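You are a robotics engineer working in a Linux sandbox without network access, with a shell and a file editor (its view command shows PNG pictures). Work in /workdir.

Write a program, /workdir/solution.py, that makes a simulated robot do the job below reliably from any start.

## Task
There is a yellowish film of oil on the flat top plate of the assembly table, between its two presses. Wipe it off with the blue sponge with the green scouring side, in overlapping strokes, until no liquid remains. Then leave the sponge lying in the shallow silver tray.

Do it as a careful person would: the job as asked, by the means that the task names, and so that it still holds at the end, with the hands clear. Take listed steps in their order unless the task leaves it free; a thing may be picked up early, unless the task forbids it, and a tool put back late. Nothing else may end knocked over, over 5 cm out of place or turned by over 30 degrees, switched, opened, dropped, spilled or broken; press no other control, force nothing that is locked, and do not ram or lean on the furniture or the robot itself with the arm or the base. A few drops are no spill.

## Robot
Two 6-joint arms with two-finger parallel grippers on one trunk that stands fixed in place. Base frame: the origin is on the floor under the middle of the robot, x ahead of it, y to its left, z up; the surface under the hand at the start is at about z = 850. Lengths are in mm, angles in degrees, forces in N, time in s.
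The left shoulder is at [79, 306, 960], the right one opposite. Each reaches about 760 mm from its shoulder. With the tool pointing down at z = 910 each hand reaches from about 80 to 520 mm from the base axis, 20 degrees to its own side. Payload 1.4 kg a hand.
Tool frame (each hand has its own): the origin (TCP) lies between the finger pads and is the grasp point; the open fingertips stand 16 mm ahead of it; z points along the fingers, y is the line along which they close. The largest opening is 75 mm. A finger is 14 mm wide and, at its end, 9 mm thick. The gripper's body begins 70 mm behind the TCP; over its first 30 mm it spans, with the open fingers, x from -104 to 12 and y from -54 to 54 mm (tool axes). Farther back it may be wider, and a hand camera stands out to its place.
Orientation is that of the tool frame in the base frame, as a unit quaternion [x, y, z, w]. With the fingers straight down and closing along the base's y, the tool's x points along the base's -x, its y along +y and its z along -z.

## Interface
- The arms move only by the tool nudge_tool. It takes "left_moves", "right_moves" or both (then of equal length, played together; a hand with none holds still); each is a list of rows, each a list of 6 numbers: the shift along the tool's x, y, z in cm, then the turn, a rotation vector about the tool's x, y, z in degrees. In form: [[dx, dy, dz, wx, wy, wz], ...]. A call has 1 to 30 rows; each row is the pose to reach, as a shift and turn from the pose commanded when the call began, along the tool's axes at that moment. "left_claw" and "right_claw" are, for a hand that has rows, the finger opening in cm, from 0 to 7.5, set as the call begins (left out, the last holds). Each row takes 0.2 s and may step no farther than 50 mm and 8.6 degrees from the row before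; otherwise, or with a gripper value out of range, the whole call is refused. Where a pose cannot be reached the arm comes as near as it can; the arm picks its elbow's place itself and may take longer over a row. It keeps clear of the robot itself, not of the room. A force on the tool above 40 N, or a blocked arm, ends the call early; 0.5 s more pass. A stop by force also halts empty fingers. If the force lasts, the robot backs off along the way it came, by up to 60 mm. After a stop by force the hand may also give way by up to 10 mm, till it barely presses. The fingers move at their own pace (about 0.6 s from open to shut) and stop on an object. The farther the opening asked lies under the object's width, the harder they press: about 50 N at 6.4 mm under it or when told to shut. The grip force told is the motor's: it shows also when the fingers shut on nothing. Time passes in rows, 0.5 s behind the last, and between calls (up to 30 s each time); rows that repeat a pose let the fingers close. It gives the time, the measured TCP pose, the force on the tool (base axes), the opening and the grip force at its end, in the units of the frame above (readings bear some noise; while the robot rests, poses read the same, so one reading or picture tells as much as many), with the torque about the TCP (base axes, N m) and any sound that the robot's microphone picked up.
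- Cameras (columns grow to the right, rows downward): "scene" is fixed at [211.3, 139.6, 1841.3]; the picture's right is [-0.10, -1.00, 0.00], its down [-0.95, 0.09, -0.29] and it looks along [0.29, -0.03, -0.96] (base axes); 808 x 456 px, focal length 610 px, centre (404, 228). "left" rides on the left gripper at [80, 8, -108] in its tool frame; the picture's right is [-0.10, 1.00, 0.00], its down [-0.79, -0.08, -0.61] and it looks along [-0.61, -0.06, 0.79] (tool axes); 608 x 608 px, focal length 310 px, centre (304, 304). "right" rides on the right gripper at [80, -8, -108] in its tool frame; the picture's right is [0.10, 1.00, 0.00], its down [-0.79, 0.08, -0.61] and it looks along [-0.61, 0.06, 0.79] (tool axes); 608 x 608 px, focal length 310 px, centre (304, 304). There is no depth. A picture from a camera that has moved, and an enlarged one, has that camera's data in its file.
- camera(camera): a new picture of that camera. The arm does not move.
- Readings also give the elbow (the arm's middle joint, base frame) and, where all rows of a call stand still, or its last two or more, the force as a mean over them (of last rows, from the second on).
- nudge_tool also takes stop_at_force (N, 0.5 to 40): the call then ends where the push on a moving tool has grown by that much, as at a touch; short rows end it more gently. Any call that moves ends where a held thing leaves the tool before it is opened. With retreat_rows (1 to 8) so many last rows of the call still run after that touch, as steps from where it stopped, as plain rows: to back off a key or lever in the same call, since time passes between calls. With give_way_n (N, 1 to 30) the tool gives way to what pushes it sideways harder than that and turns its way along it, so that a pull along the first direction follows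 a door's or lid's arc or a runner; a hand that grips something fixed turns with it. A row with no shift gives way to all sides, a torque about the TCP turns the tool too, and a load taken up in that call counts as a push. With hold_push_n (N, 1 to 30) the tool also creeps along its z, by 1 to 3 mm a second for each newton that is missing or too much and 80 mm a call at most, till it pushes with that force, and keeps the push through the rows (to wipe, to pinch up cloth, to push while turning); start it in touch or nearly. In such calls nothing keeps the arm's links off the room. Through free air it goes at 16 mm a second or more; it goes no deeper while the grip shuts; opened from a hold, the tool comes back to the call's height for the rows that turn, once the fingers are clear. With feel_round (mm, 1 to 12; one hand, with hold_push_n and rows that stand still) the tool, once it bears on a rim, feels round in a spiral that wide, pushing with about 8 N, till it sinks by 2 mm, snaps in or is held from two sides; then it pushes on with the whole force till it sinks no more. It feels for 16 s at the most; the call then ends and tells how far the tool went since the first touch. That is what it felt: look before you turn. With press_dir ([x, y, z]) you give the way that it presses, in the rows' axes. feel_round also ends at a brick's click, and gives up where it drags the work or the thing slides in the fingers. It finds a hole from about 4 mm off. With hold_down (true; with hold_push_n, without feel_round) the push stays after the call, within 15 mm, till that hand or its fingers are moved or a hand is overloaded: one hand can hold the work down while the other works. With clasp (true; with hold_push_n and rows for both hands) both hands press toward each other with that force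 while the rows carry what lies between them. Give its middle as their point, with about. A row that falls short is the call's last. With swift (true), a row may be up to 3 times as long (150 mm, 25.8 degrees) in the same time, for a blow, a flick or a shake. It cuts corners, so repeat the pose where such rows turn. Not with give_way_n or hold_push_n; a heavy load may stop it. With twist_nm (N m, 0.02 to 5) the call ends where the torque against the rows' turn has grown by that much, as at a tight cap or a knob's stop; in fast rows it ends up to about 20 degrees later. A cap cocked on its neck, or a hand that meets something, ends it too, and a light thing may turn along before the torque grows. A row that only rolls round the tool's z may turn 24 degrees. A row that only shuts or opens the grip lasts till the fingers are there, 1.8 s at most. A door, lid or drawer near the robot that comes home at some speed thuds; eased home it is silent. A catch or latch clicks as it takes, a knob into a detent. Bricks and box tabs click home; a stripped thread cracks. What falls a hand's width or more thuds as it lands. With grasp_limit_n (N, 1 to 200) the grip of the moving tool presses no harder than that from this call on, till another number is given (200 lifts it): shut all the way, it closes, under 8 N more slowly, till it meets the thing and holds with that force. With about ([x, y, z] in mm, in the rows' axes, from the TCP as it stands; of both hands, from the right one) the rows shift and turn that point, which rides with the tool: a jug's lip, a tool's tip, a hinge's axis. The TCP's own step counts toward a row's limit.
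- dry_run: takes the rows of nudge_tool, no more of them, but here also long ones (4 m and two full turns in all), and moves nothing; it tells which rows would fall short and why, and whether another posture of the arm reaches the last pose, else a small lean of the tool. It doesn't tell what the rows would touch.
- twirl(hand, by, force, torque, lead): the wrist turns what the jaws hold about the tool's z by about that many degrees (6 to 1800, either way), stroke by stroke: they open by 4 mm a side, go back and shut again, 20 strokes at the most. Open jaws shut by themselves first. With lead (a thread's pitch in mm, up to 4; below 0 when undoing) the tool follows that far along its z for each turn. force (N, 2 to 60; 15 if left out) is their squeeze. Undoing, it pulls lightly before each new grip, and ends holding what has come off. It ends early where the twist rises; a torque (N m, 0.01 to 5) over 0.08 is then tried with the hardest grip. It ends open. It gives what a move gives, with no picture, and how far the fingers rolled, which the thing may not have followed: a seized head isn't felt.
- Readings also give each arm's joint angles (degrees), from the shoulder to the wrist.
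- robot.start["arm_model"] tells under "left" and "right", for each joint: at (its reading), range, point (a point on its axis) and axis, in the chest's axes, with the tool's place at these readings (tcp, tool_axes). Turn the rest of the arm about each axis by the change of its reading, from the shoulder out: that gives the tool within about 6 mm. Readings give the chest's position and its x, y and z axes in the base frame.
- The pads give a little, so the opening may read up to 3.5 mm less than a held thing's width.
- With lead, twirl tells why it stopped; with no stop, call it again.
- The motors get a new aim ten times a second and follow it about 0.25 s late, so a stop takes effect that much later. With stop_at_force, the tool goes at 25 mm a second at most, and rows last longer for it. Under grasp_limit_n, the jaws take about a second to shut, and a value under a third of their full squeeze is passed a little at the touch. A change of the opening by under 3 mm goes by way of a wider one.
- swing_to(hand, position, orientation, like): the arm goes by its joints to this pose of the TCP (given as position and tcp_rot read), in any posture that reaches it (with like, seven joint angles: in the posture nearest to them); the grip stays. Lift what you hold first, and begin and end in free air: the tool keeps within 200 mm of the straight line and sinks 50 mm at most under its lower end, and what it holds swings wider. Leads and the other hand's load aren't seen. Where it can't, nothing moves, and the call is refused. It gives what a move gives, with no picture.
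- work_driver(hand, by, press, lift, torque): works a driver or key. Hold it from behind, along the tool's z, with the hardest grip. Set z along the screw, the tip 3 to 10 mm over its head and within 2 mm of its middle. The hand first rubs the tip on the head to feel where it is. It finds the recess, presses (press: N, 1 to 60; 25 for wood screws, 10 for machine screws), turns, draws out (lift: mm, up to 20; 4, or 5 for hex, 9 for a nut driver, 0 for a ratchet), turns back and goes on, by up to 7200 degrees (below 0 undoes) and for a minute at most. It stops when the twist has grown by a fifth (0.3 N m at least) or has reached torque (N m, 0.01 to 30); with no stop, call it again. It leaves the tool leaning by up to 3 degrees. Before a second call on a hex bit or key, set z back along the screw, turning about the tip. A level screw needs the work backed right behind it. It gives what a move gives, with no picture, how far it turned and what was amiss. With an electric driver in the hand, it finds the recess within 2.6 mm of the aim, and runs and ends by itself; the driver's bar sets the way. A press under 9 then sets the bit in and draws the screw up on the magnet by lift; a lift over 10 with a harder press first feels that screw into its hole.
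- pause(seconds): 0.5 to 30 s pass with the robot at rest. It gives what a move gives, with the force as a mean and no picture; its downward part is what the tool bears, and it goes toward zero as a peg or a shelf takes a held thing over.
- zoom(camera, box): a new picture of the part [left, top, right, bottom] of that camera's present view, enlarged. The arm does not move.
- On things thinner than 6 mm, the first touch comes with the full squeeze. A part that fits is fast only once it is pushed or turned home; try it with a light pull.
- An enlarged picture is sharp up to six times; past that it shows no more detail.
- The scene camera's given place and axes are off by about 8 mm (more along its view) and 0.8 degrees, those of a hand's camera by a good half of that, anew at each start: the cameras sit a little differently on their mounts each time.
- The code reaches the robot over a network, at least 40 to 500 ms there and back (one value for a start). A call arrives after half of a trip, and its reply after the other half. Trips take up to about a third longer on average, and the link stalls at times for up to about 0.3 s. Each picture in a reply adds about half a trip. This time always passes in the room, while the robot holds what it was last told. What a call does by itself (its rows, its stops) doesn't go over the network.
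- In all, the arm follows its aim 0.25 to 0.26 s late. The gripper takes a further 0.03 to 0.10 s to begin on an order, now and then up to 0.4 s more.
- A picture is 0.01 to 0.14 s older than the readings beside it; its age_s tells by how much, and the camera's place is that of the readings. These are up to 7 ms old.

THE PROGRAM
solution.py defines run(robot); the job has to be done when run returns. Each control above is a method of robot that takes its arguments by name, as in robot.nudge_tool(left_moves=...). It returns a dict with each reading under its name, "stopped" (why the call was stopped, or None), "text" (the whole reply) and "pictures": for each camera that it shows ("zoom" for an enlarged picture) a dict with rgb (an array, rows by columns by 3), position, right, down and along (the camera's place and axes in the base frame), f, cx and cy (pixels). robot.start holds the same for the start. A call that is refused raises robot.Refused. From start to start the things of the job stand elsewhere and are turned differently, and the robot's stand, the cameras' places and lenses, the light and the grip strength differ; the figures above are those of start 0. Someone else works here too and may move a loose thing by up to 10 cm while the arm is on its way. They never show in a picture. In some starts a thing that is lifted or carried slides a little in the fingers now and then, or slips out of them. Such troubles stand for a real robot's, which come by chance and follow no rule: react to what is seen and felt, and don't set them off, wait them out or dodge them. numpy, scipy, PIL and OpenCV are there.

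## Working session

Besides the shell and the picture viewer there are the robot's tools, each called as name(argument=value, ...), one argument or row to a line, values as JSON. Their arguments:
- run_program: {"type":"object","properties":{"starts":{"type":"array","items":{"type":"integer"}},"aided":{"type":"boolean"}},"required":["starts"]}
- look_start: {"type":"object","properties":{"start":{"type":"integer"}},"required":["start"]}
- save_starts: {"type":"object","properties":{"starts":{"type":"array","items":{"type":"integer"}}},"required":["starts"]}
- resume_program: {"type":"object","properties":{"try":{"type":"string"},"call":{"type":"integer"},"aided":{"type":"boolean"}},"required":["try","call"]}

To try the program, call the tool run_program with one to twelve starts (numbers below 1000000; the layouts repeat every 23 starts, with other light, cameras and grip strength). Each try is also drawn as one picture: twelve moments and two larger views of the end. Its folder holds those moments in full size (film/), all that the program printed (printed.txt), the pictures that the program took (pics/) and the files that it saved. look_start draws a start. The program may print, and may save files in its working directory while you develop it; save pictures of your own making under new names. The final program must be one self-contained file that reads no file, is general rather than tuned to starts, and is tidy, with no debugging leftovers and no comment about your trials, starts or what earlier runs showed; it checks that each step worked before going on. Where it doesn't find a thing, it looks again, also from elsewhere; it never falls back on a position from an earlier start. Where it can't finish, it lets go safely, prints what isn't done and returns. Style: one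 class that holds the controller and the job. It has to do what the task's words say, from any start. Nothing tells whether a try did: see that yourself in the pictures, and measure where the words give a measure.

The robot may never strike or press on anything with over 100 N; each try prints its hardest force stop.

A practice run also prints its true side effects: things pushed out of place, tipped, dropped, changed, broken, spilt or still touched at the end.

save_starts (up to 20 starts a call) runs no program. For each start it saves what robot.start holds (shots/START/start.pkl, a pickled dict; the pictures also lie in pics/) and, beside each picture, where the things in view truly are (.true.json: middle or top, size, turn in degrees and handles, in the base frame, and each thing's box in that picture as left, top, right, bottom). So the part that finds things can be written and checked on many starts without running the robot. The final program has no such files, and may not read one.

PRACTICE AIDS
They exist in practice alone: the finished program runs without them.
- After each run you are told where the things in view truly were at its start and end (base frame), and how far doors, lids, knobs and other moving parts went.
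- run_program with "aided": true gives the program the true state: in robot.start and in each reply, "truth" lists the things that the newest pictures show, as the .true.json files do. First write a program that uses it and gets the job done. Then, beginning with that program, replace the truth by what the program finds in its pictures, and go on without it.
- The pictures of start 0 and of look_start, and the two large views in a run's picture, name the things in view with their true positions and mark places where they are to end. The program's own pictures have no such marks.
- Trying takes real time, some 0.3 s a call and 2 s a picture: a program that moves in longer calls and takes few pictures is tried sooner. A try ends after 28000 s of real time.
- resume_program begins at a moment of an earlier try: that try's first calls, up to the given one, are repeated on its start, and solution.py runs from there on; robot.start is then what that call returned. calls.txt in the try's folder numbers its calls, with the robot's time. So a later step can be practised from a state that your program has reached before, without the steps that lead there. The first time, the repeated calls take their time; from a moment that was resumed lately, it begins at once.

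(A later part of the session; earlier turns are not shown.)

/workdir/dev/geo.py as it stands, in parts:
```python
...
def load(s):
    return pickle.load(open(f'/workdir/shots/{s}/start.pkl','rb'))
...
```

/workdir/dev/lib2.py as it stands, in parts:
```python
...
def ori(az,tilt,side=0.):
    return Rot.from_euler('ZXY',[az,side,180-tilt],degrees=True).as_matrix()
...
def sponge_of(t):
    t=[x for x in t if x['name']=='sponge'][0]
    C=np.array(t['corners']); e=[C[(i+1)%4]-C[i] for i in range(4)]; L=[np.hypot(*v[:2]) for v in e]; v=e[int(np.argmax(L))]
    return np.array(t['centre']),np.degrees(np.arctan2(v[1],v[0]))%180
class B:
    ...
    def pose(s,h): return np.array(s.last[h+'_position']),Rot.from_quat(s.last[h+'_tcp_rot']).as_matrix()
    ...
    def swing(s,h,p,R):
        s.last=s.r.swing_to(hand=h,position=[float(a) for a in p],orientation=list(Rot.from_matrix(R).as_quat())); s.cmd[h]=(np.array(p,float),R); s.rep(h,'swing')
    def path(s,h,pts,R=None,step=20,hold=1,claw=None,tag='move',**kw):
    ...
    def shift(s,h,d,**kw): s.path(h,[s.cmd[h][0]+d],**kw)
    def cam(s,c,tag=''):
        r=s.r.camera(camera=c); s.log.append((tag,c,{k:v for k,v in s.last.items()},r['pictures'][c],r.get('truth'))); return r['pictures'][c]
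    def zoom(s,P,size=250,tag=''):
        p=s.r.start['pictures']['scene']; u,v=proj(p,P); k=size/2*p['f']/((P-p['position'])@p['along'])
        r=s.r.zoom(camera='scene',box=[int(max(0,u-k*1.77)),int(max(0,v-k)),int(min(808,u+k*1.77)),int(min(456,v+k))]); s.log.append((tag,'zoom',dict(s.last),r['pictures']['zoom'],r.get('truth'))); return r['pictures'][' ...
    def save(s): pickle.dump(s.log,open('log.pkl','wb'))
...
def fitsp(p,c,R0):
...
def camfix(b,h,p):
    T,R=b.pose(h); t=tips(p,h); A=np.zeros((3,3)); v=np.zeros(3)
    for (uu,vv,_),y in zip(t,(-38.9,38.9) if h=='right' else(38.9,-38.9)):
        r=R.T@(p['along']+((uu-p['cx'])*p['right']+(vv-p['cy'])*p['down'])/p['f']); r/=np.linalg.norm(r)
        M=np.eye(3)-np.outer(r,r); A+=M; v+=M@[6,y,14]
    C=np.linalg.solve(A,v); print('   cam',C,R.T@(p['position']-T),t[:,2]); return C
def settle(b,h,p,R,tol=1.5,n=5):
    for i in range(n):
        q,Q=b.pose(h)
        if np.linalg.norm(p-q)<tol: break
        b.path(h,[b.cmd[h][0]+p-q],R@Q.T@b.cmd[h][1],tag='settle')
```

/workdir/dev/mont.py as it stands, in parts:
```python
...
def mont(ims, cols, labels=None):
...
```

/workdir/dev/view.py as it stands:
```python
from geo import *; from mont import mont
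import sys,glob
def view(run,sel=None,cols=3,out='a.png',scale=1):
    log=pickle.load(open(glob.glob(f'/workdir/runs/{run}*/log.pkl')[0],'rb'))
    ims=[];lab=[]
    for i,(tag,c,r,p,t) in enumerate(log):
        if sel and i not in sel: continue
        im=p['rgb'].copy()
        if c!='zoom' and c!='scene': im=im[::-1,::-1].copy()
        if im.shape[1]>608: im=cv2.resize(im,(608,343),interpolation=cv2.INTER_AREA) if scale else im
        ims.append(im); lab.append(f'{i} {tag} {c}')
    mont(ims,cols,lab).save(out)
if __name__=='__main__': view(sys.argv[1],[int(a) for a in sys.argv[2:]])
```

run_program(
  starts=[0],
  aided=true,
)

```text
start 0: the program ran to its end; ended at 26 s after 23 calls; force stops 0; side effects: sponge is still touched; sponge was laid on the spill, not wiped over it; picture: runs/007_start0/film.png
truly, at the start (base frame, mm): sponge middle [459.0, 102.0, 866.0]; weighing tray top [650.0, -79.0, 854.0], turned 88.0 degrees; weighing tray middle [650.0, -79.0, 858.0], turned 88.0 degrees; right press ram middle [778.0, -286.0, 948.0], slid to 0.0 (shut 0.0, open 50.0)
truly, at the end (base frame, mm): sponge middle [461.0, 101.0, 882.0]; weighing tray top [650.0, -79.0, 854.0], turned 88.0 degrees; weighing tray middle [650.0, -79.0, 858.0], turned 88.0 degrees; left press ram middle [795.0, 180.0, 950.0], slid to 0.0 (shut 0.0, open 50.0)
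truly, parts that move: right press ram slides from 0 (shut) to 50 (open) mm: 0 at the start, 0 to 0 on the way, 0 at the end; left press ram slides from 0 (shut) to 50 (open) mm: 0 at the start, 0 to 0 on the way, 0 at the end
6 0.5 7.3] [ 0.5 -0.6 -0.3] F [4.4, 2.6, 1.8] open 75.1 0.1  lag [ 0.07  0.62  0.32 -0.07 -0.17 -0.22] ([459.0, 102.0, 866.0], 882.0) []
   cam [  81.2  -15.5 -105.8] [  81.1   -6.4 -107.2] [0.5 0.8]
   fit [ 1.7 -5.1  4.1  0.   1.5  1.6] rms 0.24
move     t6.6 [452.5  78.3 913.4] err [-1.4 -0.1  3.1] [ 0.3 -0.2 -0.2] F [-5.2, -2.8, -1.4] open 75.1 0.0  lag [-0.1   0.83 -0.83  0.46 -0.18 -0.27] ([459.0, 102.0, 866.0], 882.0) []
settle   t7.9 [454.3  79.  910.5] err [-1.1  0.4  3.3] [ 0.2 -0.4 -0.1] F [-5.9, -3.5, -0.1] open 75.1 0.1  lag [-0.2   0.71 -0.62  0.43 -0.23 -0.17] ([459.0, 102.0, 866.0], 882.0) []
   fit [ 0.5 -0.  -0.7  0.2 -0.1 -0.1] rms 0.24
move     t10.2 [457.7  84.4 892. ] err [-0.4 -0.9  3.7] [-0.1  0.   0. ] F [-2.4, -1.9, 0.6] open 75.1 0.0  lag [-0.04  0.42  0.19 -0.63 -0.06  0.09] ([459.0, 102.0, 866.0], 882.0) []
move     t11.8 [458.2  86.8 877.1] err [1.1 0.2 7.3] [ 0.3 -0.5  0.2] F [0.8, 0.2, 1.0] open 75.1 0.1  lag [ 0.08  0.6   0.55 -0.75  0.05  0.27] ([459.0, 102.0, 866.0], 882.0) []
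settle   t13.1 [457.2  85.4 874. ] err [ 1.7 -0.2  7.8] [ 0.5 -0.5 -0.2] F [2.9, 3.2, 1.3] open 75.1 0.0  lag [ 0.22  0.84  0.   -0.06  0.17  0.07] ([459.0, 102.0, 866.0], 882.0) []
grip     t15.5 [456.5  85.3 873. ] err [ 1.  -0.3  6.8] [ 0.5 -0.4  0.1] F [0.8, 0.2, 2.3] open 62.5 1.6  lag [ 0.12  0.84 -0.1  -0.06  0.17  0.07] ([462.0, 101.0, 866.0], 882.0) []
grip     t18.4 [457.3  85.  873.6] err [ 1.8 -0.6  7.4] [ 0.6 -0.5  0. ] F [3.2, 2.3, 1.3] open 57.8 3.6  lag [ 0.22  0.84 -0.1   0.04  0.17  0.07] ([462.0, 102.0, 866.0], 882.0) []
grip     t20.7 [456.9  85.9 873.2] err [1.4 0.3 7. ] [ 0.7 -0.6  0.1] F [-0.1, -0.1, 1.0] open 52.3 5.0  lag [ 0.12  0.84 -0.1   0.14  0.17  0.07] ([462.0, 102.0, 866.0], 882.0) []
grip     t22.6 [459.   86.8 874.8] err [3.5 1.2 8.6] [ 1.  -1.1 -0.1] F [6.8, 5.2, 1.3] open 50.0 4.5 stopped in row 2 (right hand): the held thing left the tool; the commanded pose is now the measured one lag [ 0.22  0.94 -0.3   0.84  0.17  0.07] ([463.0, 103.0, 867.0], 883.0) [('stopped in row 2 (right hand)', 'the held thing left the tool; the commanded pose is now the measured one')]
move     t24.6 [455.8  84.1 891.6] err [ 0.3 -1.5 -4.6] [0.1 0.1 0. ] F [-0.6, -0.5, -2.1] open 46.9 5.2  lag [ 0.22 -0.1  -0.99  1.06  0.17  0.07] ([461.0, 101.0, 881.0], 899.0) []
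[{'name': 'sponge', 'centre': [461.0, 101.0, 881.0], 'corners': [[506.0, 130.0, 894.0], [450.0, 153.0, 868.0], [415.0, 74.0, 870.0], [472.0, 49.0, 870.0]], 'top_z': 899.0}]
```

```bash
cd /workdir/dev; head -c 900 ../runs/007_start0/printed.txt; python3 view.py 007 3 4 5 6 7 8 9 10 0
```

```text
move     t2.5 [ 392.1 -119.5  927.2] err [ 2.1  0.5 -2.8] [0.5 0.2 0.1] F [4.6, 1.4, 0.2] open 75.1 0.0  lag [ 0.22 -0.55  0.18  0.39  0.46  0.32] ([459.0, 102.0, 866.0], 882.0) []
swing    t3.9 [444.   66.1 933.3] err [1.6 0.5 7.3] [ 0.5 -0.6 -0.3] F [4.4, 2.6, 1.8] open 75.1 0.1  lag [ 0.07  0.62  0.32 -0.07 -0.17 -0.22] ([459.0, 102.0, 866.0], 882.0) []
   cam [  81.2  -15.5 -105.8] [  81.1   -6.4 -107.2] [0.5 0.8]
   fit [ 1.7 -5.1  4.1  0.   1.5  1.6] rms 0.24
move     t6.6 [452.5  78.3 913.4] err [-1.4 -0.1  3.1] [ 0.3 -0.2 -0.2] F [-5.2, -2.8, -1.4] open 75.1 0.0  lag [-0.1   0.83 -0.83  0.46 -0.18 -0.27] ([459.0, 102.0, 866.0], 882.0) []
settle   t7.9 [454.3  79.  910.5] err [-1.1  0.4  3.3] [ 0.2 -0.4 -0.1] F [-5.9, -3.5, -0.1] open 75.1 0.1  lag [-0.2   0.71 -0.62  0.43 -0.23 -0.17] ([459.0, 102.0, 866.0], 882.0) []
   fit [ 0.5 -0.  -0.7  0.2 -0.1 -0.1] rms 0.24
move     t10.2
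```

View /workdir/dev/a.png

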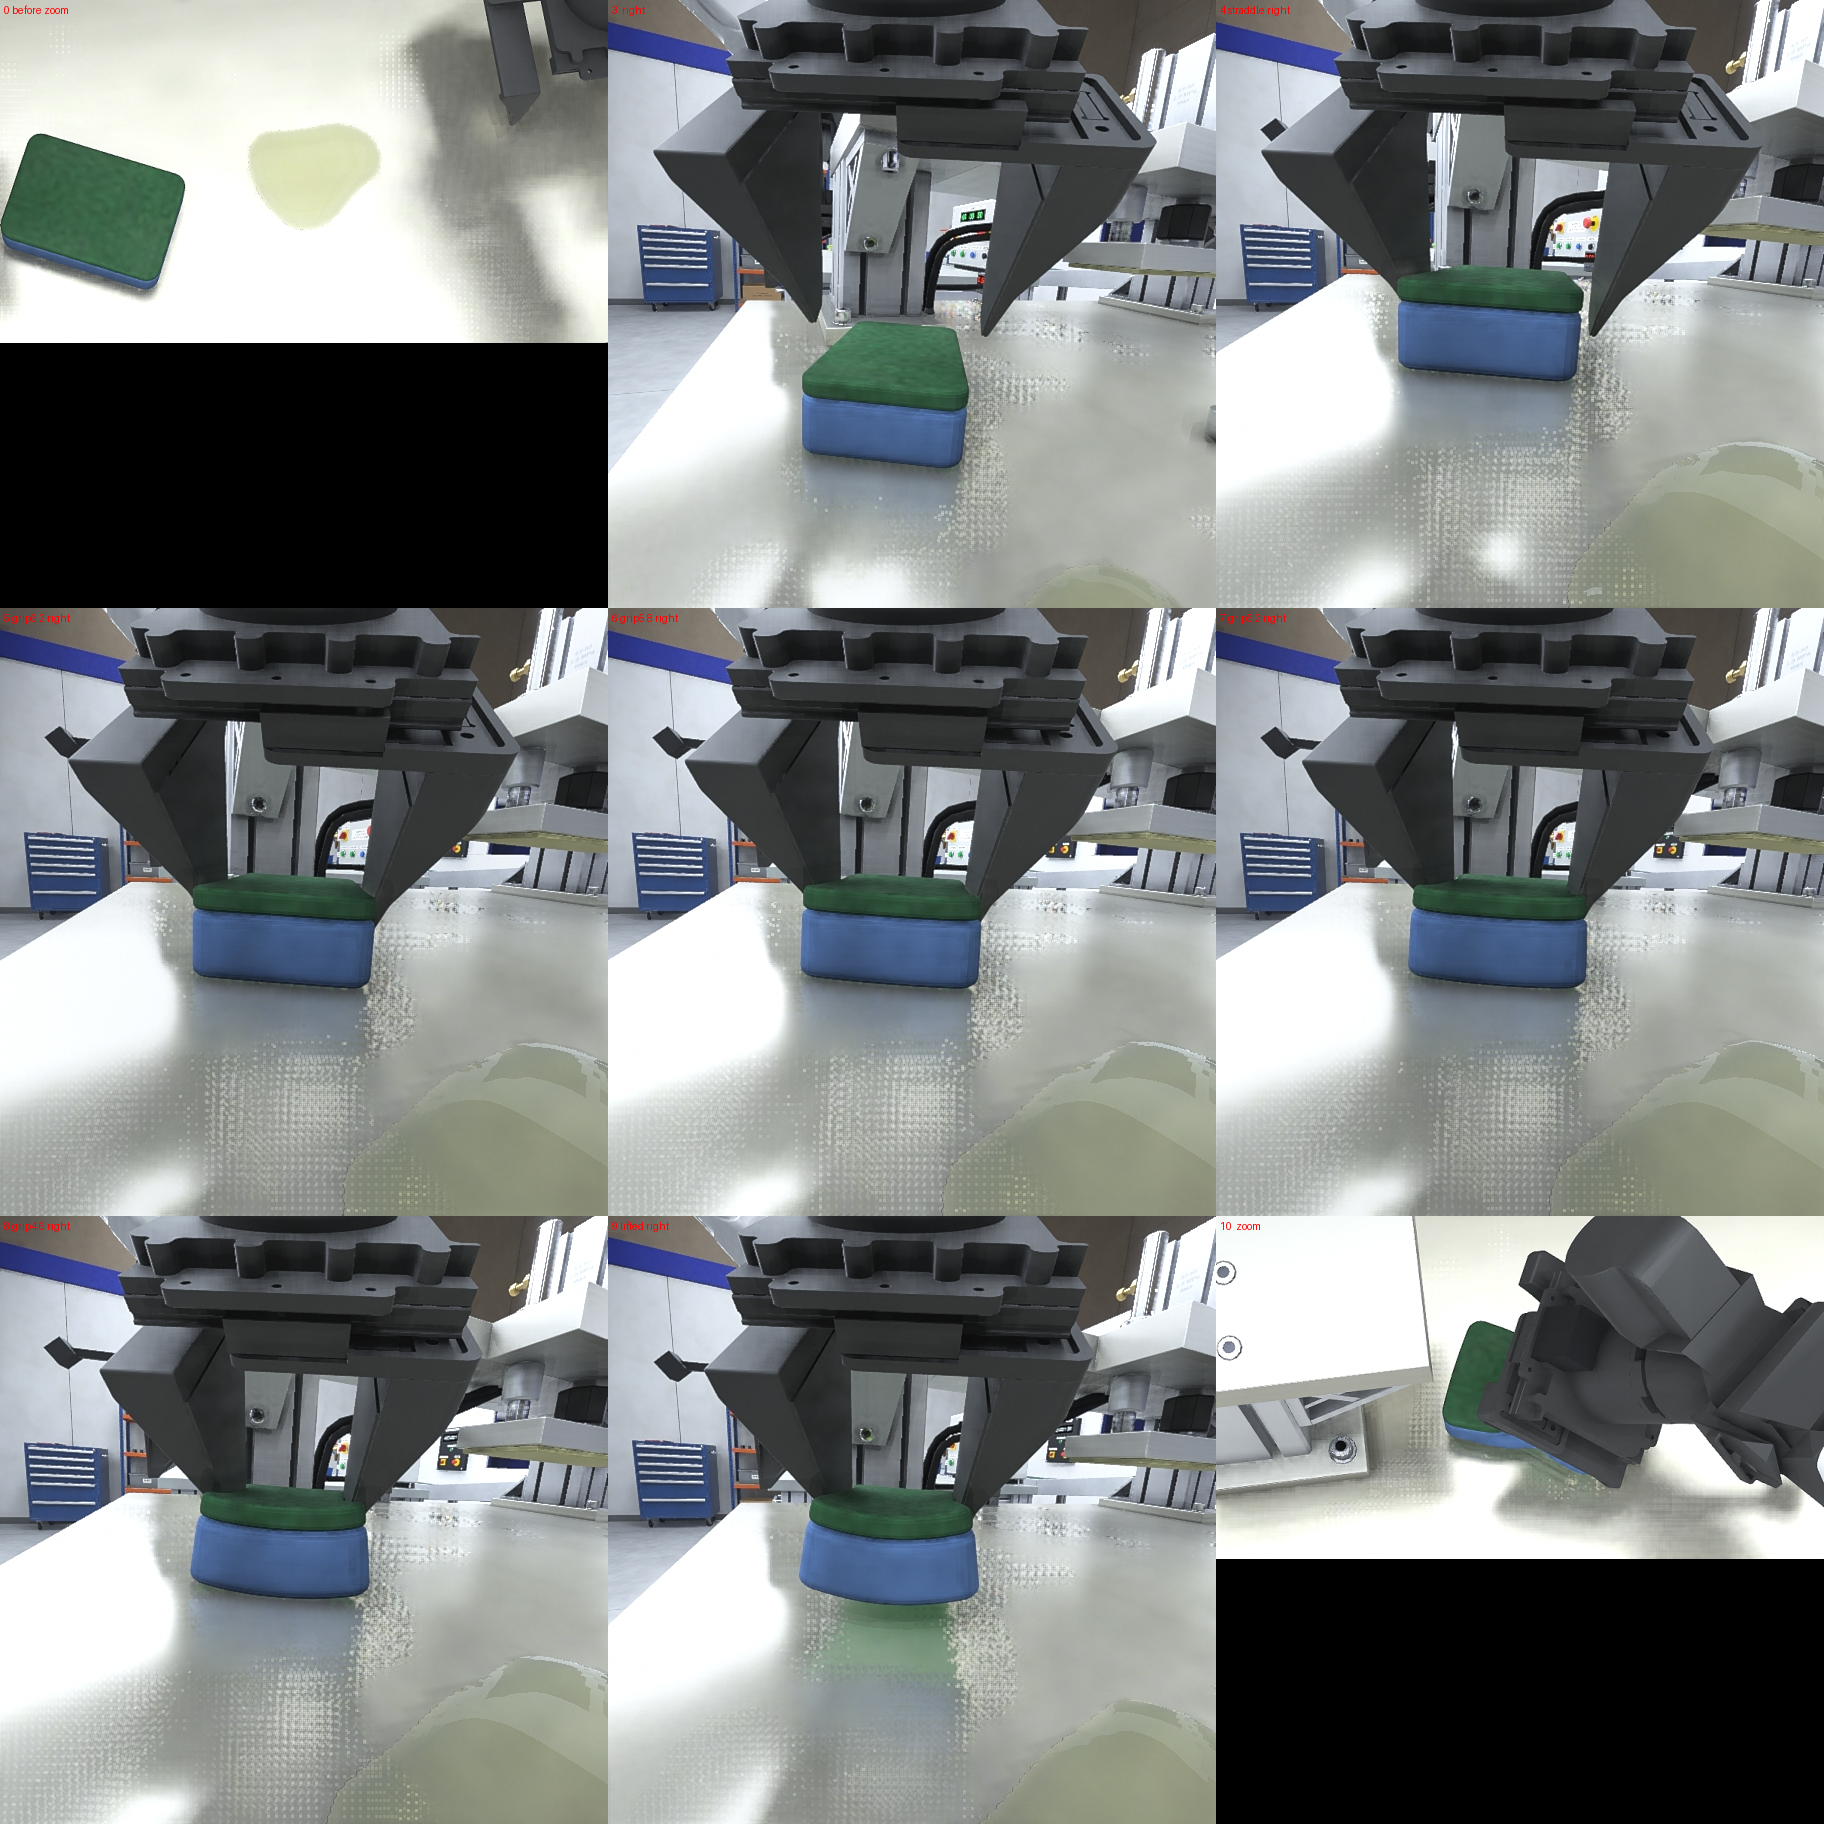

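```bash
cd /workdir/dev; cat ../runs/007_start0/calls.txt | tr '\n' ';'; cat > t.py <<'E'
def run(robot):
    b=B(robot); h='right'; b.r.start.setdefault('pictures',{})
    b.r.start['pictures']['scene']=robot.camera(camera='scene')['pictures']['scene']
    oil=np.array([465,-35,850.])
    p,R=b.pose(h); z0=p[2]
    b.shift(h,0,hold=3,claw=5.5)
    b.shift(h,np.array([0,0,35.]))
    R=Rot.from_euler('z',-30,degrees=True).as_matrix()@R
    def sp(): print('     ',[t['corners'] for t in b.last['truth'] if t['name']=='sponge'])
    sp()
    u=np.array([np.cos(.6),np.sin(.6),0]); v=np.array([-u[1],u[0],0])
    for off,push in((-55,2),(-15,2),(20,4)):
        a=oil+u*(off-12)+v*80; a[2]=z0
        b.path(h,[a+[0,0,25]],R); b.path(h,[a],step=8); settle(b,h,a,R,1.5,2); sp()
        dn=list(b.cmd[h][1].T@[0,0,-1])
        b.shift(h,0,hold=5,hold_push_n=push,press_dir=dn,tag='press'); sp(); b.cam(h,'press')
        b.shift(h,-v*80,step=10,hold=0,hold_push_n=push,press_dir=dn,tag='wipe'); sp(); b.cam(h,'mid')
        b.shift(h,-v*70,step=10,hold=0,hold_push_n=push,press_dir=dn,tag='wipe'); sp()
        q,_=b.pose(h)
        b.swing(h,q+[0,0,40],R);b.swing(h,[380,-170,930],R); b.zoom(oil,200,'after')
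    b.save()
E
cat lib2.py t.py > ../solution.py
```

```text
1 0.2 s zoom;2 2.5 s nudge_tool;3 3.9 s swing_to;4 4.2 s camera;5 4.8 s camera;6 6.6 s nudge_tool;7 7.9 s nudge_tool;8 8.2 s camera;9 10.2 s nudge_tool;10 11.8 s nudge_tool;11 13.1 s nudge_tool;12 13.4 s camera;13 15.5 s nudge_tool;14 15.9 s camera;15 18.4 s nudge_tool;16 18.8 s camera;17 20.7 s nudge_tool;18 21.1 s camera;19 22.6 s nudge_tool;20 22.9 s camera;21 24.6 s nudge_tool;22 25.0 s camera;23 25.5 s zoom;
```

resume_program(
  try="007_start0",
  call=15,
  aided=true,
)

```text
start 0: the program ran to its end; ended at 73 s after 36 calls; force stops 0; side effects: sponge is still touched; picture: runs/008_start0/film.png
truly, at the start (base frame, mm): sponge middle [459.0, 102.0, 866.0]; weighing tray top [650.0, -79.0, 854.0], turned 88.0 degrees; weighing tray middle [650.0, -79.0, 858.0], turned 88.0 degrees; right press ram middle [778.0, -286.0, 948.0], slid to 0.0 (shut 0.0, open 50.0)
truly, at the end (base frame, mm): sponge middle [394.0, -157.0, 926.0]; weighing tray top [650.0, -79.0, 854.0], turned 88.0 degrees; weighing tray middle [650.0, -79.0, 858.0], turned 88.0 degrees; right press ram middle [778.0, -286.0, 948.0], slid to 0.0 (shut 0.0, open 50.0)
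truly, parts that move: right press ram slides from 0 (shut) to 50 (open) mm: 0 at the start, 0 to 0 on the way, 0 at the end; left press ram slides from 0 (shut) to 50 (open) mm: 0 at the start, 0 to 0 on the way, 0 at the end
52.1 [491.1 -92.8 864.8] err [ 8.5 15.9 -3.8] [ 3.3 -3.8  1.1] F [-4.3, 0.2, 2.6] open 55.4 3.7  lag [-0.83 -1.19 -2.3   8.53  1.43 -0.9 ] ([501.0, -79.0, 866.0], 883.0) []
      [[[555.0, -75.0, 854.0], [519.0, -27.0, 855.0], [448.0, -81.0, 853.0], [483.0, -129.0, 876.0]]]
swing    t53.3 [487.1 -96.2 892.1] err [ -4.   -3.4 -12.7] [-0.6  1.7 -0.1] F [0.1, -0.7, -5.0] open 55.4 4.1  lag [ 0.21 -1.06 -0.59 -0.08  0.22  0.08] ([499.0, -86.0, 887.0], 904.0) []
swing    t54.7 [ 383.9 -168.   931. ] err [3.9 2.  1. ] [-0.1 -0.3 -0.2] F [4.8, 2.7, 0.6] open 55.4 3.5  lag [-0.33 -0.66  0.74  0.23 -0.56 -0.37] ([396.0, -157.0, 928.0], 944.0) []
move     t58.6 [426.6  33.7 900.3] err [ 0.2 -1.8  2.1] [ 0.2 -0.2  0.2] F [-2.7, -4.9, -1.1] open 55.4 4.0  lag [ 0.24  0.57 -0.47  0.13  0.32  0.32] ([439.0, 45.0, 895.0], 911.0) []
move     t60.5 [427.4  34.8 878.8] err [ 1.  -0.7  5.6] [ 0.1 -0.1  0.1] F [0.0, -0.5, 1.9] open 55.4 3.5  lag [ 0.24  0.56  0.52 -0.96  0.32  0.22] ([440.0, 45.0, 874.0], 890.0) []
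settle   t61.8 [427.   35.2 872.5] err [ 1.5 -1.1  4.9] [ 0.2 -0.1  0.4] F [1.0, -0.9, 1.3] open 55.4 3.9  lag [ 0.32  0.42  0.42 -0.7   0.41  0.45] ([439.0, 46.0, 867.0], 884.0) []
      [[[493.0, 48.0, 880.0], [457.0, 97.0, 855.0], [386.0, 44.0, 854.0], [422.0, -4.0, 854.0]]]
press    t63.8 [430.4  39.2 869.2] err [4.9 2.9 1.6] [ 1.1 -1.3  0.2] F [-1.7, -1.6, 4.7] open 55.7 4.2  lag [ 0.22 -0.18 -0.38  2.2   0.31  0.35] ([443.0, 49.0, 866.0], 882.0) []
      [[[496.0, 51.0, 879.0], [461.0, 100.0, 853.0], [389.0, 47.0, 853.0], [424.0, -1.0, 853.0]]]
wipe     t66.9 [478.6 -12.9 866.1] err [ 8.  16.8 -1.5] [ 3.4 -3.   1.1] F [1.0, 3.1, 3.0] open 55.8 3.8  lag [-0.69 -1.37 -1.1   6.87  1.18 -0.67] ([488.0, 1.0, 866.0], 884.0) []
      [[[542.0, 4.0, 879.0], [506.0, 53.0, 855.0], [435.0, -2.0, 853.0], [471.0, -50.0, 876.0]]]
wipe     t69.7 [519.5 -67.6 863.8] err [ 9.3 19.9 -3.8] [ 4.1 -4.2  1.7] F [-6.5, 0.2, 5.2] open 55.8 3.8  lag [-0.91 -1.34 -2.3   9.23  2.   -0.89] ([529.0, -53.0, 866.0], 884.0) []
      [[[583.0, -48.0, 854.0], [546.0, -1.0, 856.0], [476.0, -56.0, 853.0], [512.0, -104.0, 875.0]]]
swing    t70.9 [515.8 -72.  890.3] err [ -3.7  -4.4 -13.5] [-0.7  1.6 -0.1] F [-0.1, -1.2, -3.5] open 55.8 3.7  lag [ 0.39 -0.96 -0.93  0.05  0.25  0.19] ([528.0, -62.0, 885.0], 902.0) []
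swing    t72.4 [ 383.5 -168.4  930.5] err [3.5 1.6 0.5] [-0.1 -0.3 -0.2] F [4.4, 2.4, 1.0] open 55.8 3.9  lag [-0.23 -0.66  0.64  0.33 -0.46 -0.27] ([395.0, -157.0, 927.0], 944.0) []
```

```bash
cd /workdir/dev; cut -c1-230 ../runs/008_start0/printed.txt | head -32; python3 view.py 008
```

```text
move     t19.9 [456.4  86.2 873.6] err [0.5 0.  0.4] [ 0.  -0.   0.1] F [1.3, 1.5, -0.5] open 59.0 2.5 stopped in row 2 (right hand): the held thing left the tool; the commanded pose is now the measured one lag [ 0.03  0.09 -0.05 
move     t21.4 [454.4  83.3 896.6] err [ -1.5  -2.9 -11.6] [-0.7  0.8  0. ] F [-0.4, 0.7, -2.0] open 55.4 3.5  lag [ 0.13 -0.67 -0.98  0.51  0.12  0.11] ([460.0, 100.0, 888.0], 905.0) []
      [[[505.0, 129.0, 900.0], [450.0, 153.0, 901.0], [414.0, 72.0, 876.0], [469.0, 47.0, 876.0]]]
move     t23.9 [364.5  -9.2 894.2] err [-0.  -2.4 -4. ] [-0.2  0.6  0.3] F [3.3, 2.7, 0.0] open 55.4 4.3  lag [ 0.41 -0.41 -0.21  0.04  0.66  0.32] ([376.0, 2.0, 888.0], 905.0) []
move     t25.7 [365.7  -7.1 876.5] err [ 1.2 -0.3  3.3] [ 0.4 -0.1  0.1] F [1.2, -1.0, 1.3] open 55.4 3.7  lag [ 0.31  0.48  0.01 -0.17  0.56  0.22] ([378.0, 4.0, 872.0], 889.0) []
settle   t27.0 [364.1  -7.2 872.3] err [ 0.7 -0.7  2.4] [ 0.4 -0.  -0. ] F [0.3, -1.0, 1.9] open 55.4 3.8  lag [ 0.33  0.43 -0.09 -0.05  0.34  0.07] ([377.0, 3.0, 868.0], 884.0) []
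      [[[431.0, 5.0, 855.0], [395.0, 54.0, 856.0], [323.0, 2.0, 854.0], [359.0, -47.0, 854.0]]]
press    t29.1 [366.6  -5.  869.5] err [ 3.2  1.5 -0.4] [ 0.9 -0.6 -0.1] F [-0.4, -0.5, 3.7] open 55.4 4.4  lag [ 0.23 -0.17 -0.49  1.85  0.24  0.07] ([379.0, 5.0, 866.0], 882.0) []
      [[[433.0, 7.0, 879.0], [397.0, 56.0, 853.0], [325.0, 3.0, 853.0], [360.0, -45.0, 853.0]]]
wipe     t32.1 [416.6 -59.1 866.2] err [ 8.1 13.4 -3.7] [ 3.1 -2.6  0.8] F [-0.9, 2.0, 4.4] open 55.4 4.2  lag [-0.56 -1.7  -1.31  6.93  0.88 -0.67] ([427.0, -46.0, 866.0], 883.0) []
      [[[481.0, -43.0, 854.0], [445.0, 6.0, 855.0], [373.0, -48.0, 853.0], [409.0, -96.0, 877.0]]]
wipe     t34.9 [ 457.1 -115.5  864.7] err [ 9.  14.8 -5.2] [ 3.3 -3.8  1.2] F [-4.0, 0.6, 2.9] open 55.4 4.0  lag [-0.71 -1.74 -2.27  8.82  1.62 -0.78] ([467.0, -102.0, 866.0], 883.0) []
      [[[522.0, -98.0, 854.0], [485.0, -50.0, 855.0], [414.0, -105.0, 853.0], [450.0, -152.0, 876.0]]]
swing    t36.1 [ 454.1 -118.1  894.8] err [-3.  -2.6 -9.9] [-0.1  1.2  0.1] F [-0.4, -0.9, -3.3] open 55.4 3.9  lag [ 0.3  -0.8  -0.85  0.48  0.43  0.15] ([466.0, -108.0, 890.0], 907.0) []
swing    t37.4 [ 384.5 -168.   932. ] err [4.5 2.  2. ] [ 0.1 -0.7 -0.3] F [2.9, 2.4, 0.2] open 55.4 3.7  lag [-0.23 -0.46  0.54  0.63 -0.46 -0.37] ([396.0, -156.0, 928.0], 945.0) []
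move     t41.0 [395.8  14.7 898.2] err [-1.7 -1.1  0. ] [-0.   0.   0.2] F [-2.0, -3.0, -0.8] open 55.4 4.2  lag [ 0.02  0.35 -0.59  0.1   0.24  0.11] ([408.0, 26.0, 893.0], 909.0) []
move     t42.9 [397.2  16.5 877.8] err [-0.3  0.7  4.6] [ 0.3 -0.2  0.2] F [0.2, -0.3, 1.9] open 55.4 3.6  lag [ 0.02  0.52  0.32 -0.58  0.14  0.01] ([409.0, 27.0, 873.0], 889.0) []
settle   t44.2 [397.5  15.7 872.9] err [-0.4  0.6  4.3] [ 0.3 -0.4  0.2] F [-0.6, -1.2, 1.2] open 55.4 4.1  lag [-0.1   0.63 -0.14 -0.    0.05  0.07] ([410.0, 26.0, 868.0], 884.0) []
      [[[464.0, 28.0, 855.0], [428.0, 77.0, 856.0], [356.0, 25.0, 855.0], [392.0, -24.0, 854.0]]]
press    t46.2 [400.7  18.1 869.7] err [2.8 3.  1.1] [ 0.9 -1.   0. ] F [-0.6, -0.5, 3.1] open 55.4 3.4  lag [-0.   -0.07 -0.54  2.    0.05  0.07] ([412.0, 29.0, 866.0], 882.0) []
      [[[466.0, 31.0, 879.0], [430.0, 79.0, 853.0], [359.0, 27.0, 853.0], [394.0, -21.0, 853.0]]]
wipe     t49.3 [449.8 -36.3 866.4] err [ 6.7 14.7 -2.2] [ 3.  -2.7  0.7] F [1.1, 2.7, 3.1] open 55.4 4.1  lag [-0.69 -1.28 -1.23  6.42  0.81 -0.81] ([460.0, -23.0, 866.0], 883.0) []
      [[[514.0, -21.0, 879.0], [478.0, 28.0, 855.0], [406.0, -25.0, 853.0], [442.0, -73.0, 877.0]]]
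wipe     t52.1 [491.1 -92.8 864.8] err [ 8.5 15.9 -3.8] [ 3.3 -3.8  1.1] F [-4.3, 0.2, 2.6] open 55.4 3.7  lag [-0.83 -1.19 -2.3   8.53  1.43 -0.9 ] ([501.0, -79.0, 866.0], 883.0) []
      [[[555.0, -75.0, 854.0], [519.0, -27.0, 855.0], [448.0, -81.0, 853.0], [483.0, -129.0, 876.0]]]
swing    t53.3 [487.1 -96.2 892.1] err [ -4.   -3.4 -12.7] [-0.6  1.7 -0.1] F [0.1, -0.7, -5.0] open 55.4 4.1  lag [ 0.21 -1.06 -0.59 -0.08  0.22  0.08] ([499.0, -86.0, 887.0], 904.0) []
swing    t54.7 [ 383.9 -168.   931. ] err [3.9 2.  1. ] [-0.1 -0.3 -0.2] F [4.8, 2.7, 0.6] open 55.4 3.5  lag [-0.33 -0.66  0.74  0.23 -0.56 -0.37] ([396.0, -157.0, 928.0], 944.0) []
move     t58.6 [426.6  33.7 900.3] err [ 0.2 -1.8  2.1] [ 0.2 -0.2  0.2] F [-2.7, -4.9, -1.1] open 55.4 4.0  lag [ 0.24  0.57 -0.47  0.13  0.32  0.32] ([439.0, 45.0, 895.0], 911.0) []
move     t60.5 [427.4  34.8 878.8] err [ 1.  -0.7  5.6] [ 0.1 -0.1  0.1] F [0.0, -0.5, 1.9] open 55.4 3.5  lag [ 0.24  0.56  0.52 -0.96  0.32  0.22] ([440.0, 45.0, 874.0], 890.0) []
settle   t61.8 [427.   35.2 872.5] err [ 1.5 -1.1  4.9] [ 0.2 -0.1  0.4] F [1.0, -0.9, 1.3] open 55.4 3.9  lag [ 0.32  0.42  0.42 -0.7   0.41  0.45] ([439.0, 46.0, 867.0], 884.0) []
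      [[[493.0, 48.0, 880.0], [457.0, 97.0, 855.0], [386.0, 44.0, 854.0], [422.0, -4.0, 854.0]]]
press    t63.8 [430.4  39.2 869.2] err [4.9 2.9 1.6] [ 1.1 -1.3  0.2] F [-1.7, -1.6, 4.7] open 55.7 4.2  lag [ 0.22 -0.18 -0.38  2.2   0.31  0.35] ([443.0, 49.0, 866.0], 882.0) []
```

View /workdir/dev/a.png

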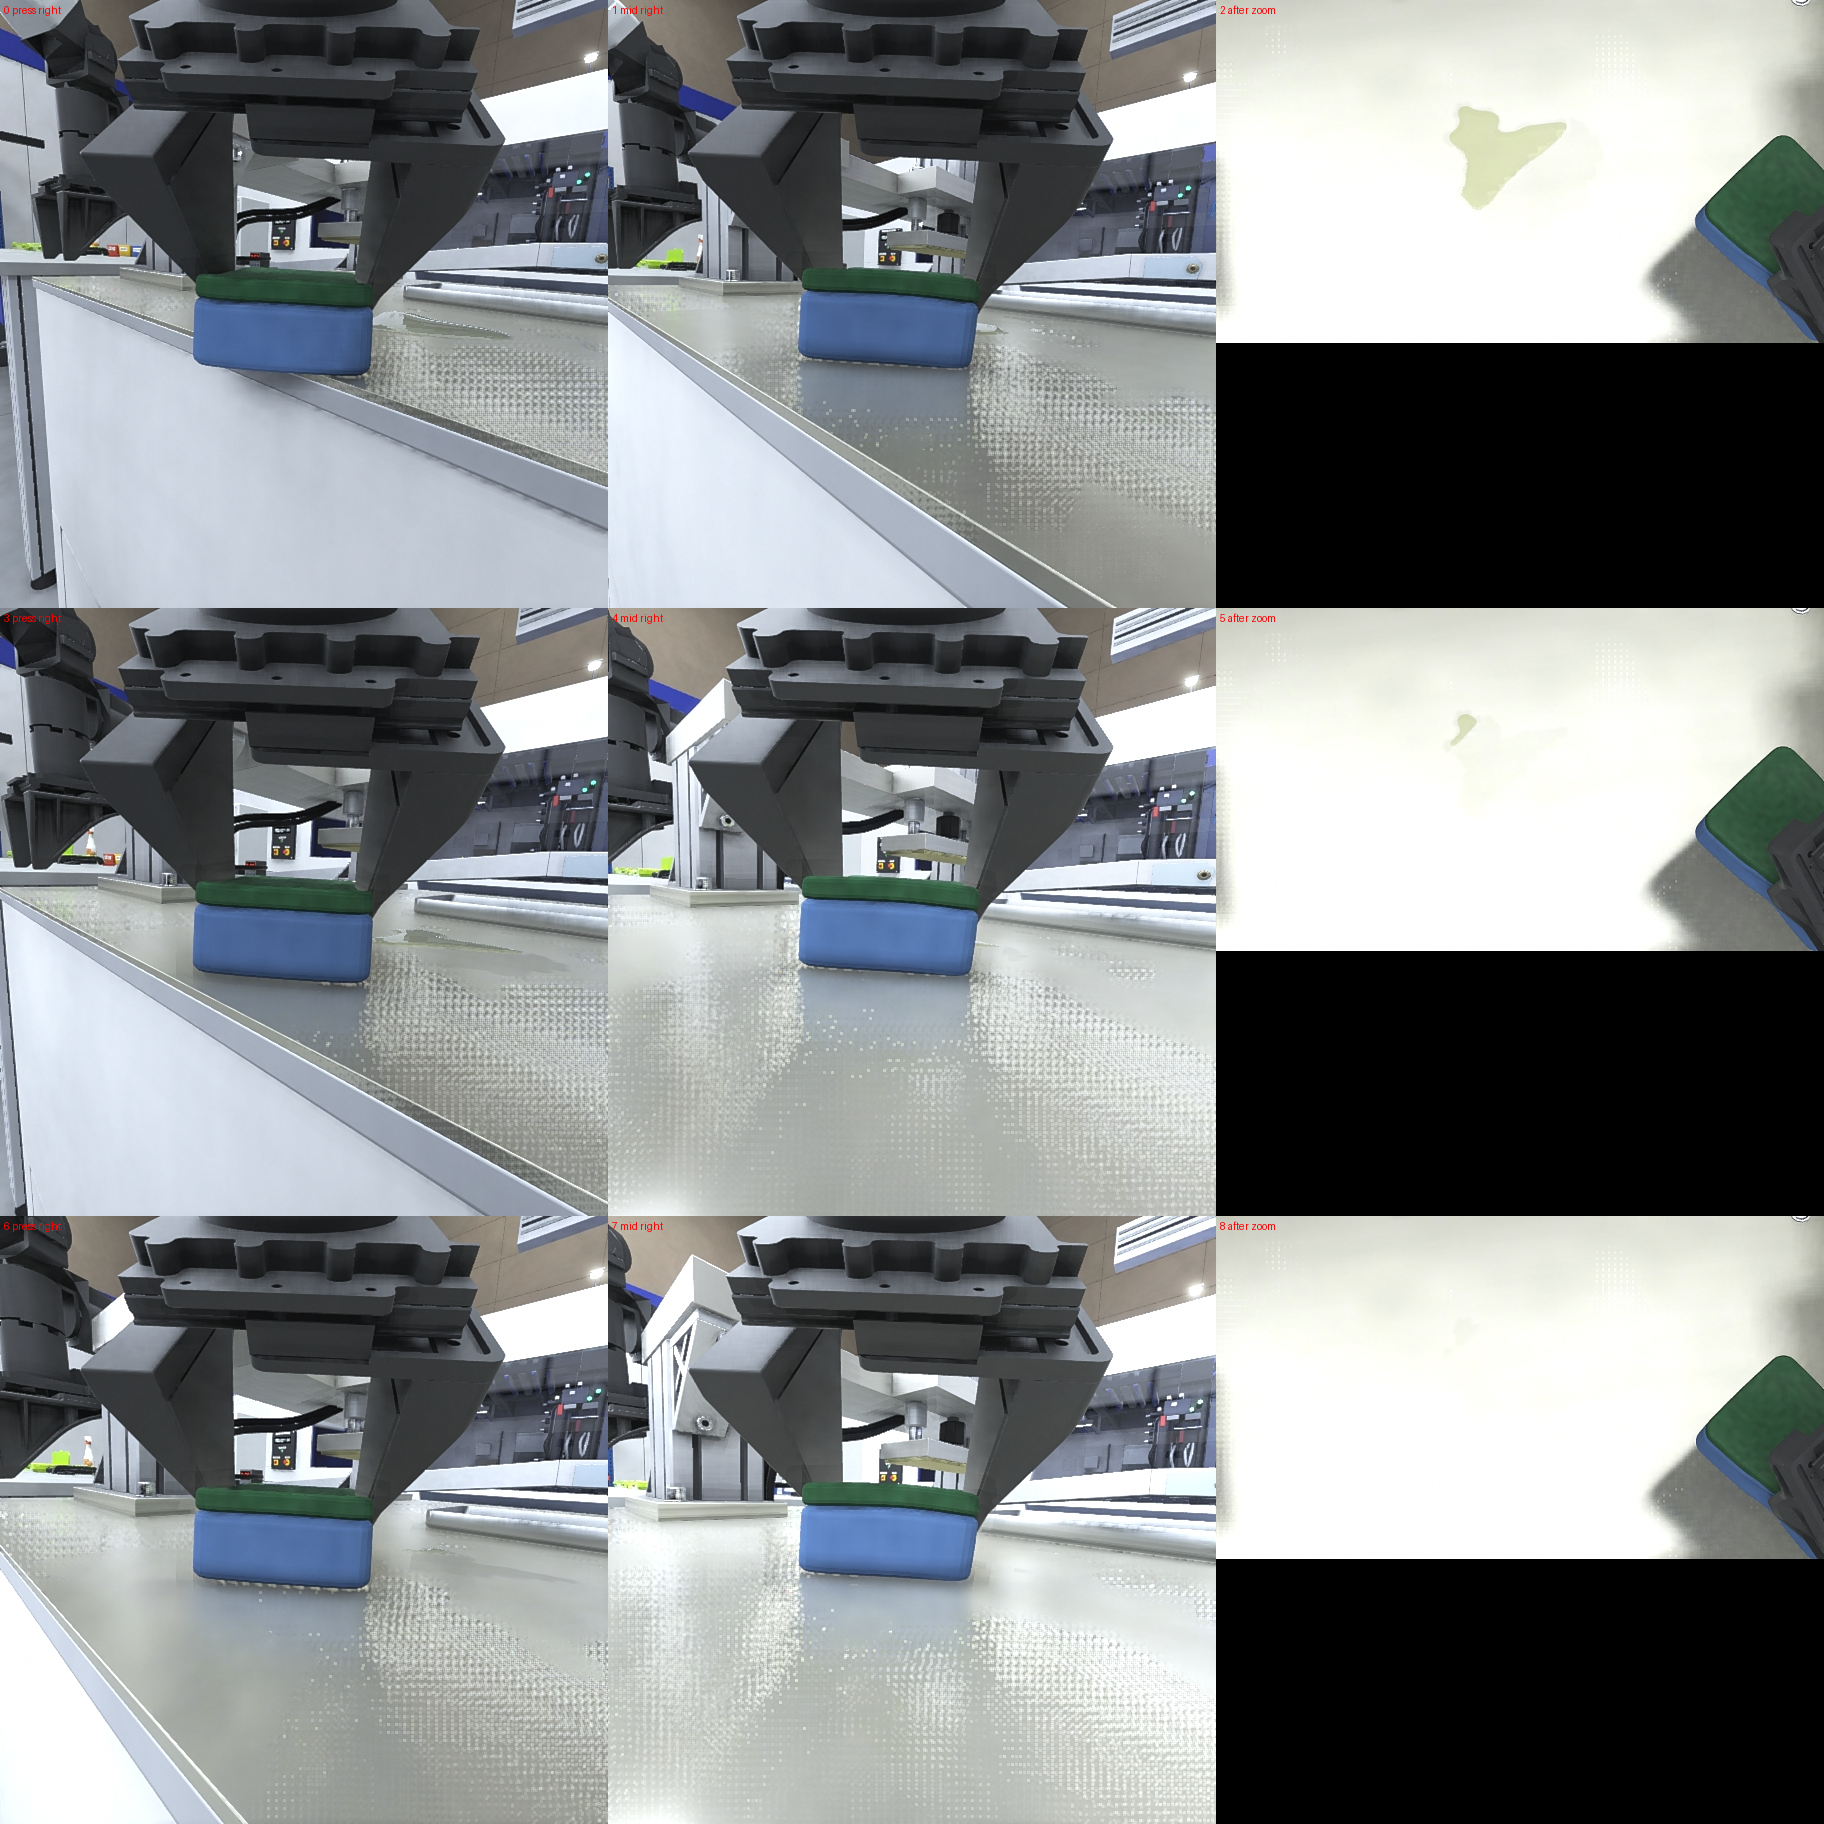

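```bash
cd /workdir/dev; cat > enh.py <<'E'
from geo import *; from mont import mont
import sys,glob
def enh(rgb):
    f=cv2.GaussianBlur(rgb.astype(np.float32),(0,0),1.5)
    y=(f[...,0]+f[...,1])/2-f[...,2]; g=f.mean(2)
    a=np.clip(128+(y-cv2.GaussianBlur(y,(0,0),50))*12,0,255); b=np.clip(128+(g-cv2.GaussianBlur(g,(0,0),25))*14,0,255)
    return [np.dstack([x]*3).astype(np.uint8) for x in(a,b)]
if __name__=='__main__':
    log=pickle.load(open(glob.glob(f'/workdir/runs/{sys.argv[1]}*/log.pkl')[0],'rb'))
    ims=[]
    for i,(tag,c,r,p,t) in enumerate(log):
        if c=='zoom' and tag=='after': ims+=[cv2.resize(x,(606,342),interpolation=cv2.INTER_AREA) for x in [p['rgb']]+enh(p['rgb'])]
    mont(ims,3).save('a.png')
E
python3 enh.py 008
```

```text
(no output)
```

View /workdir/dev/a.png

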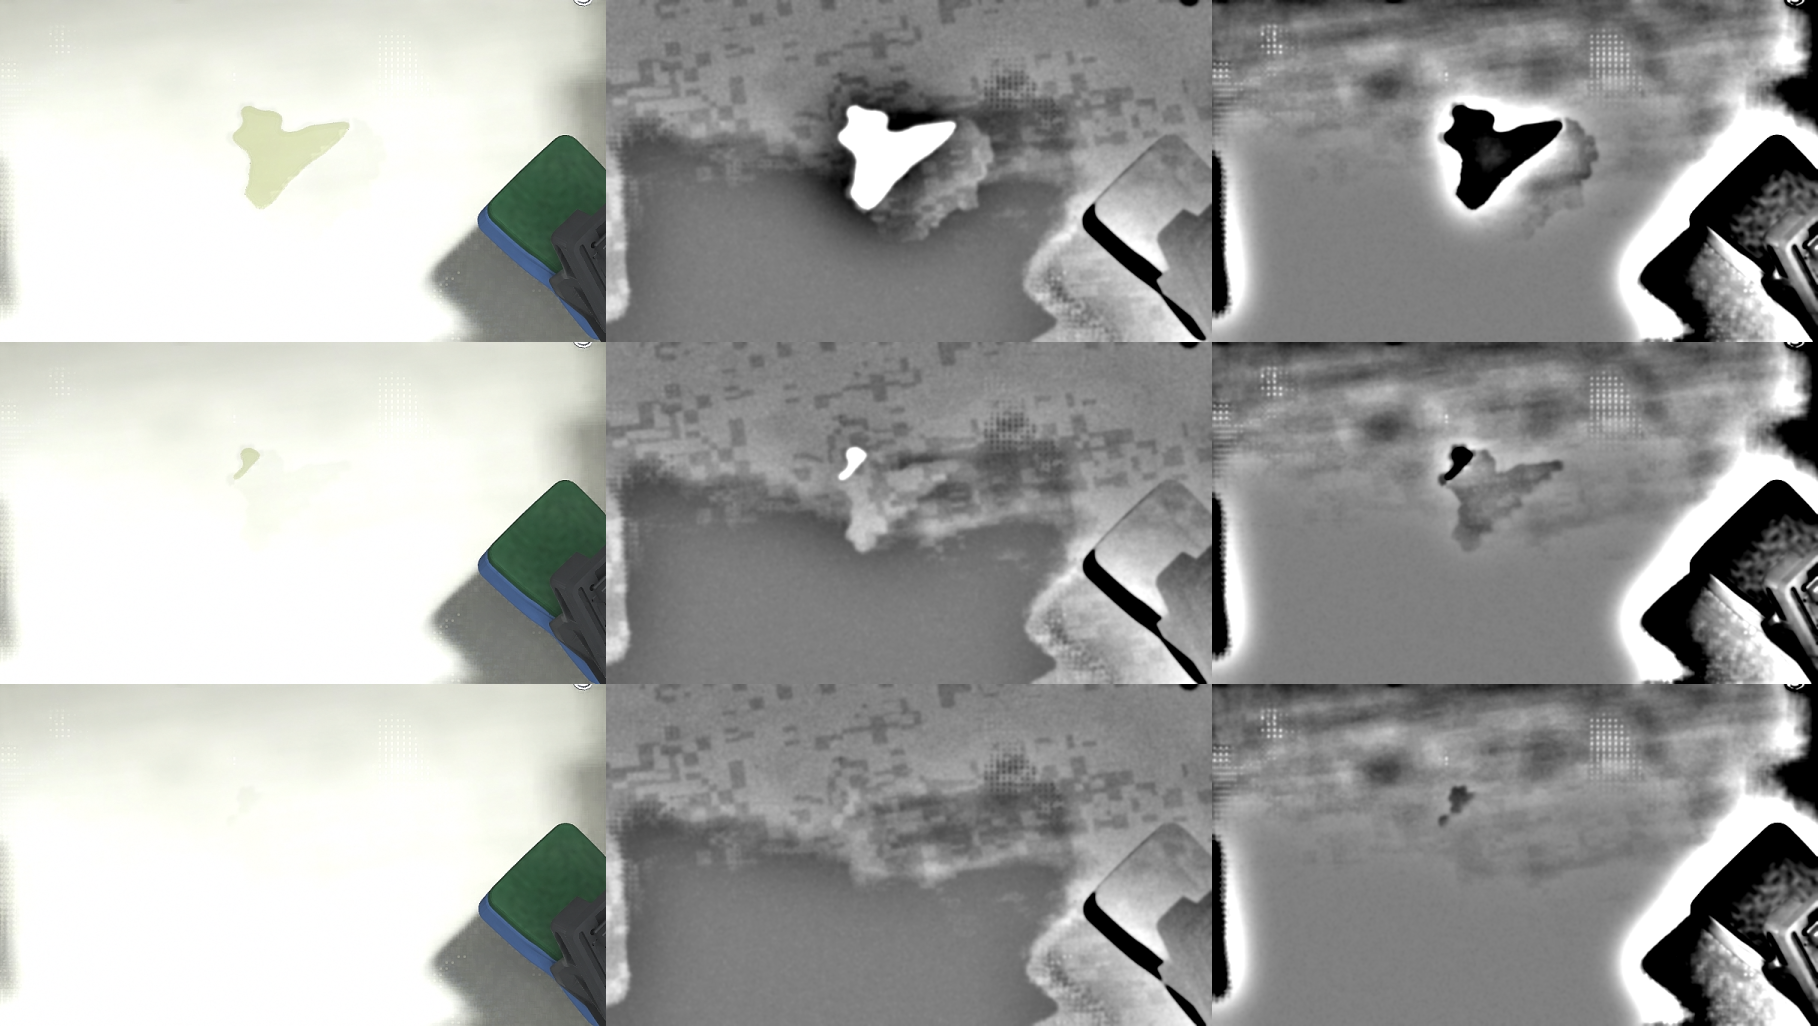

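```bash
cd /workdir/dev; cat > t.py <<'E'
def run(robot):
    b=B(robot); h='right'
    c,yaw=sponge_of(robot.start['truth']); oil=np.array([465,-35,850.])
    def sp(): print('     ',sponge_of(b.last['truth']))
    p,_=b.pose(h)
    b.path(h,[[370,-130,930]],step=30)
    az=20; A=lambda a: Rot.from_euler('z',a,degrees=True).as_matrix()
    S=A(yaw); G=ori(az,44)
    b.swing(h,c+A(az)@[-40,0,65],G); p=b.cam(h); C=camfix(b,h,p)
    def look(c,S):
        p=dict(b.cam(h)); T,R=b.pose(h); p['position']=T+R@C
        return fitsp(p,c,S)
    c1,S1=look(c,S); E=S1@S.T
    t=c1+A(az)@[-6,0,42]
    b.path(h,[t],E@G,claw=3.6); settle(b,h,t,E@G,2,3)
    b.shift(h,np.array([0,0,-15.]),step=8); b.cam(h,'down'); sp()
    b.shift(h,np.array([0,0,-12.]),step=8); b.cam(h,'down'); sp()
    b.shift(h,np.array([0,0,-8.]),step=8); b.cam(h,'down'); sp()
    b.shift(h,np.array([-50,-20,0.]),step=8); b.cam(h,'drag'); sp()
    b.path(h,[b.cmd[h][0]],A(-35)@b.cmd[h][1]); b.cam(h,'turn'); sp()
    b.path(h,[b.cmd[h][0]],A(50)@b.cmd[h][1]); b.cam(h,'turn'); sp()
    b.shift(h,np.array([0,0,50.]),step=10); b.cam(h,'up'); sp()
    b.save()
E
cat lib2.py t.py > ../solution.py
```

```text
(no output)
```

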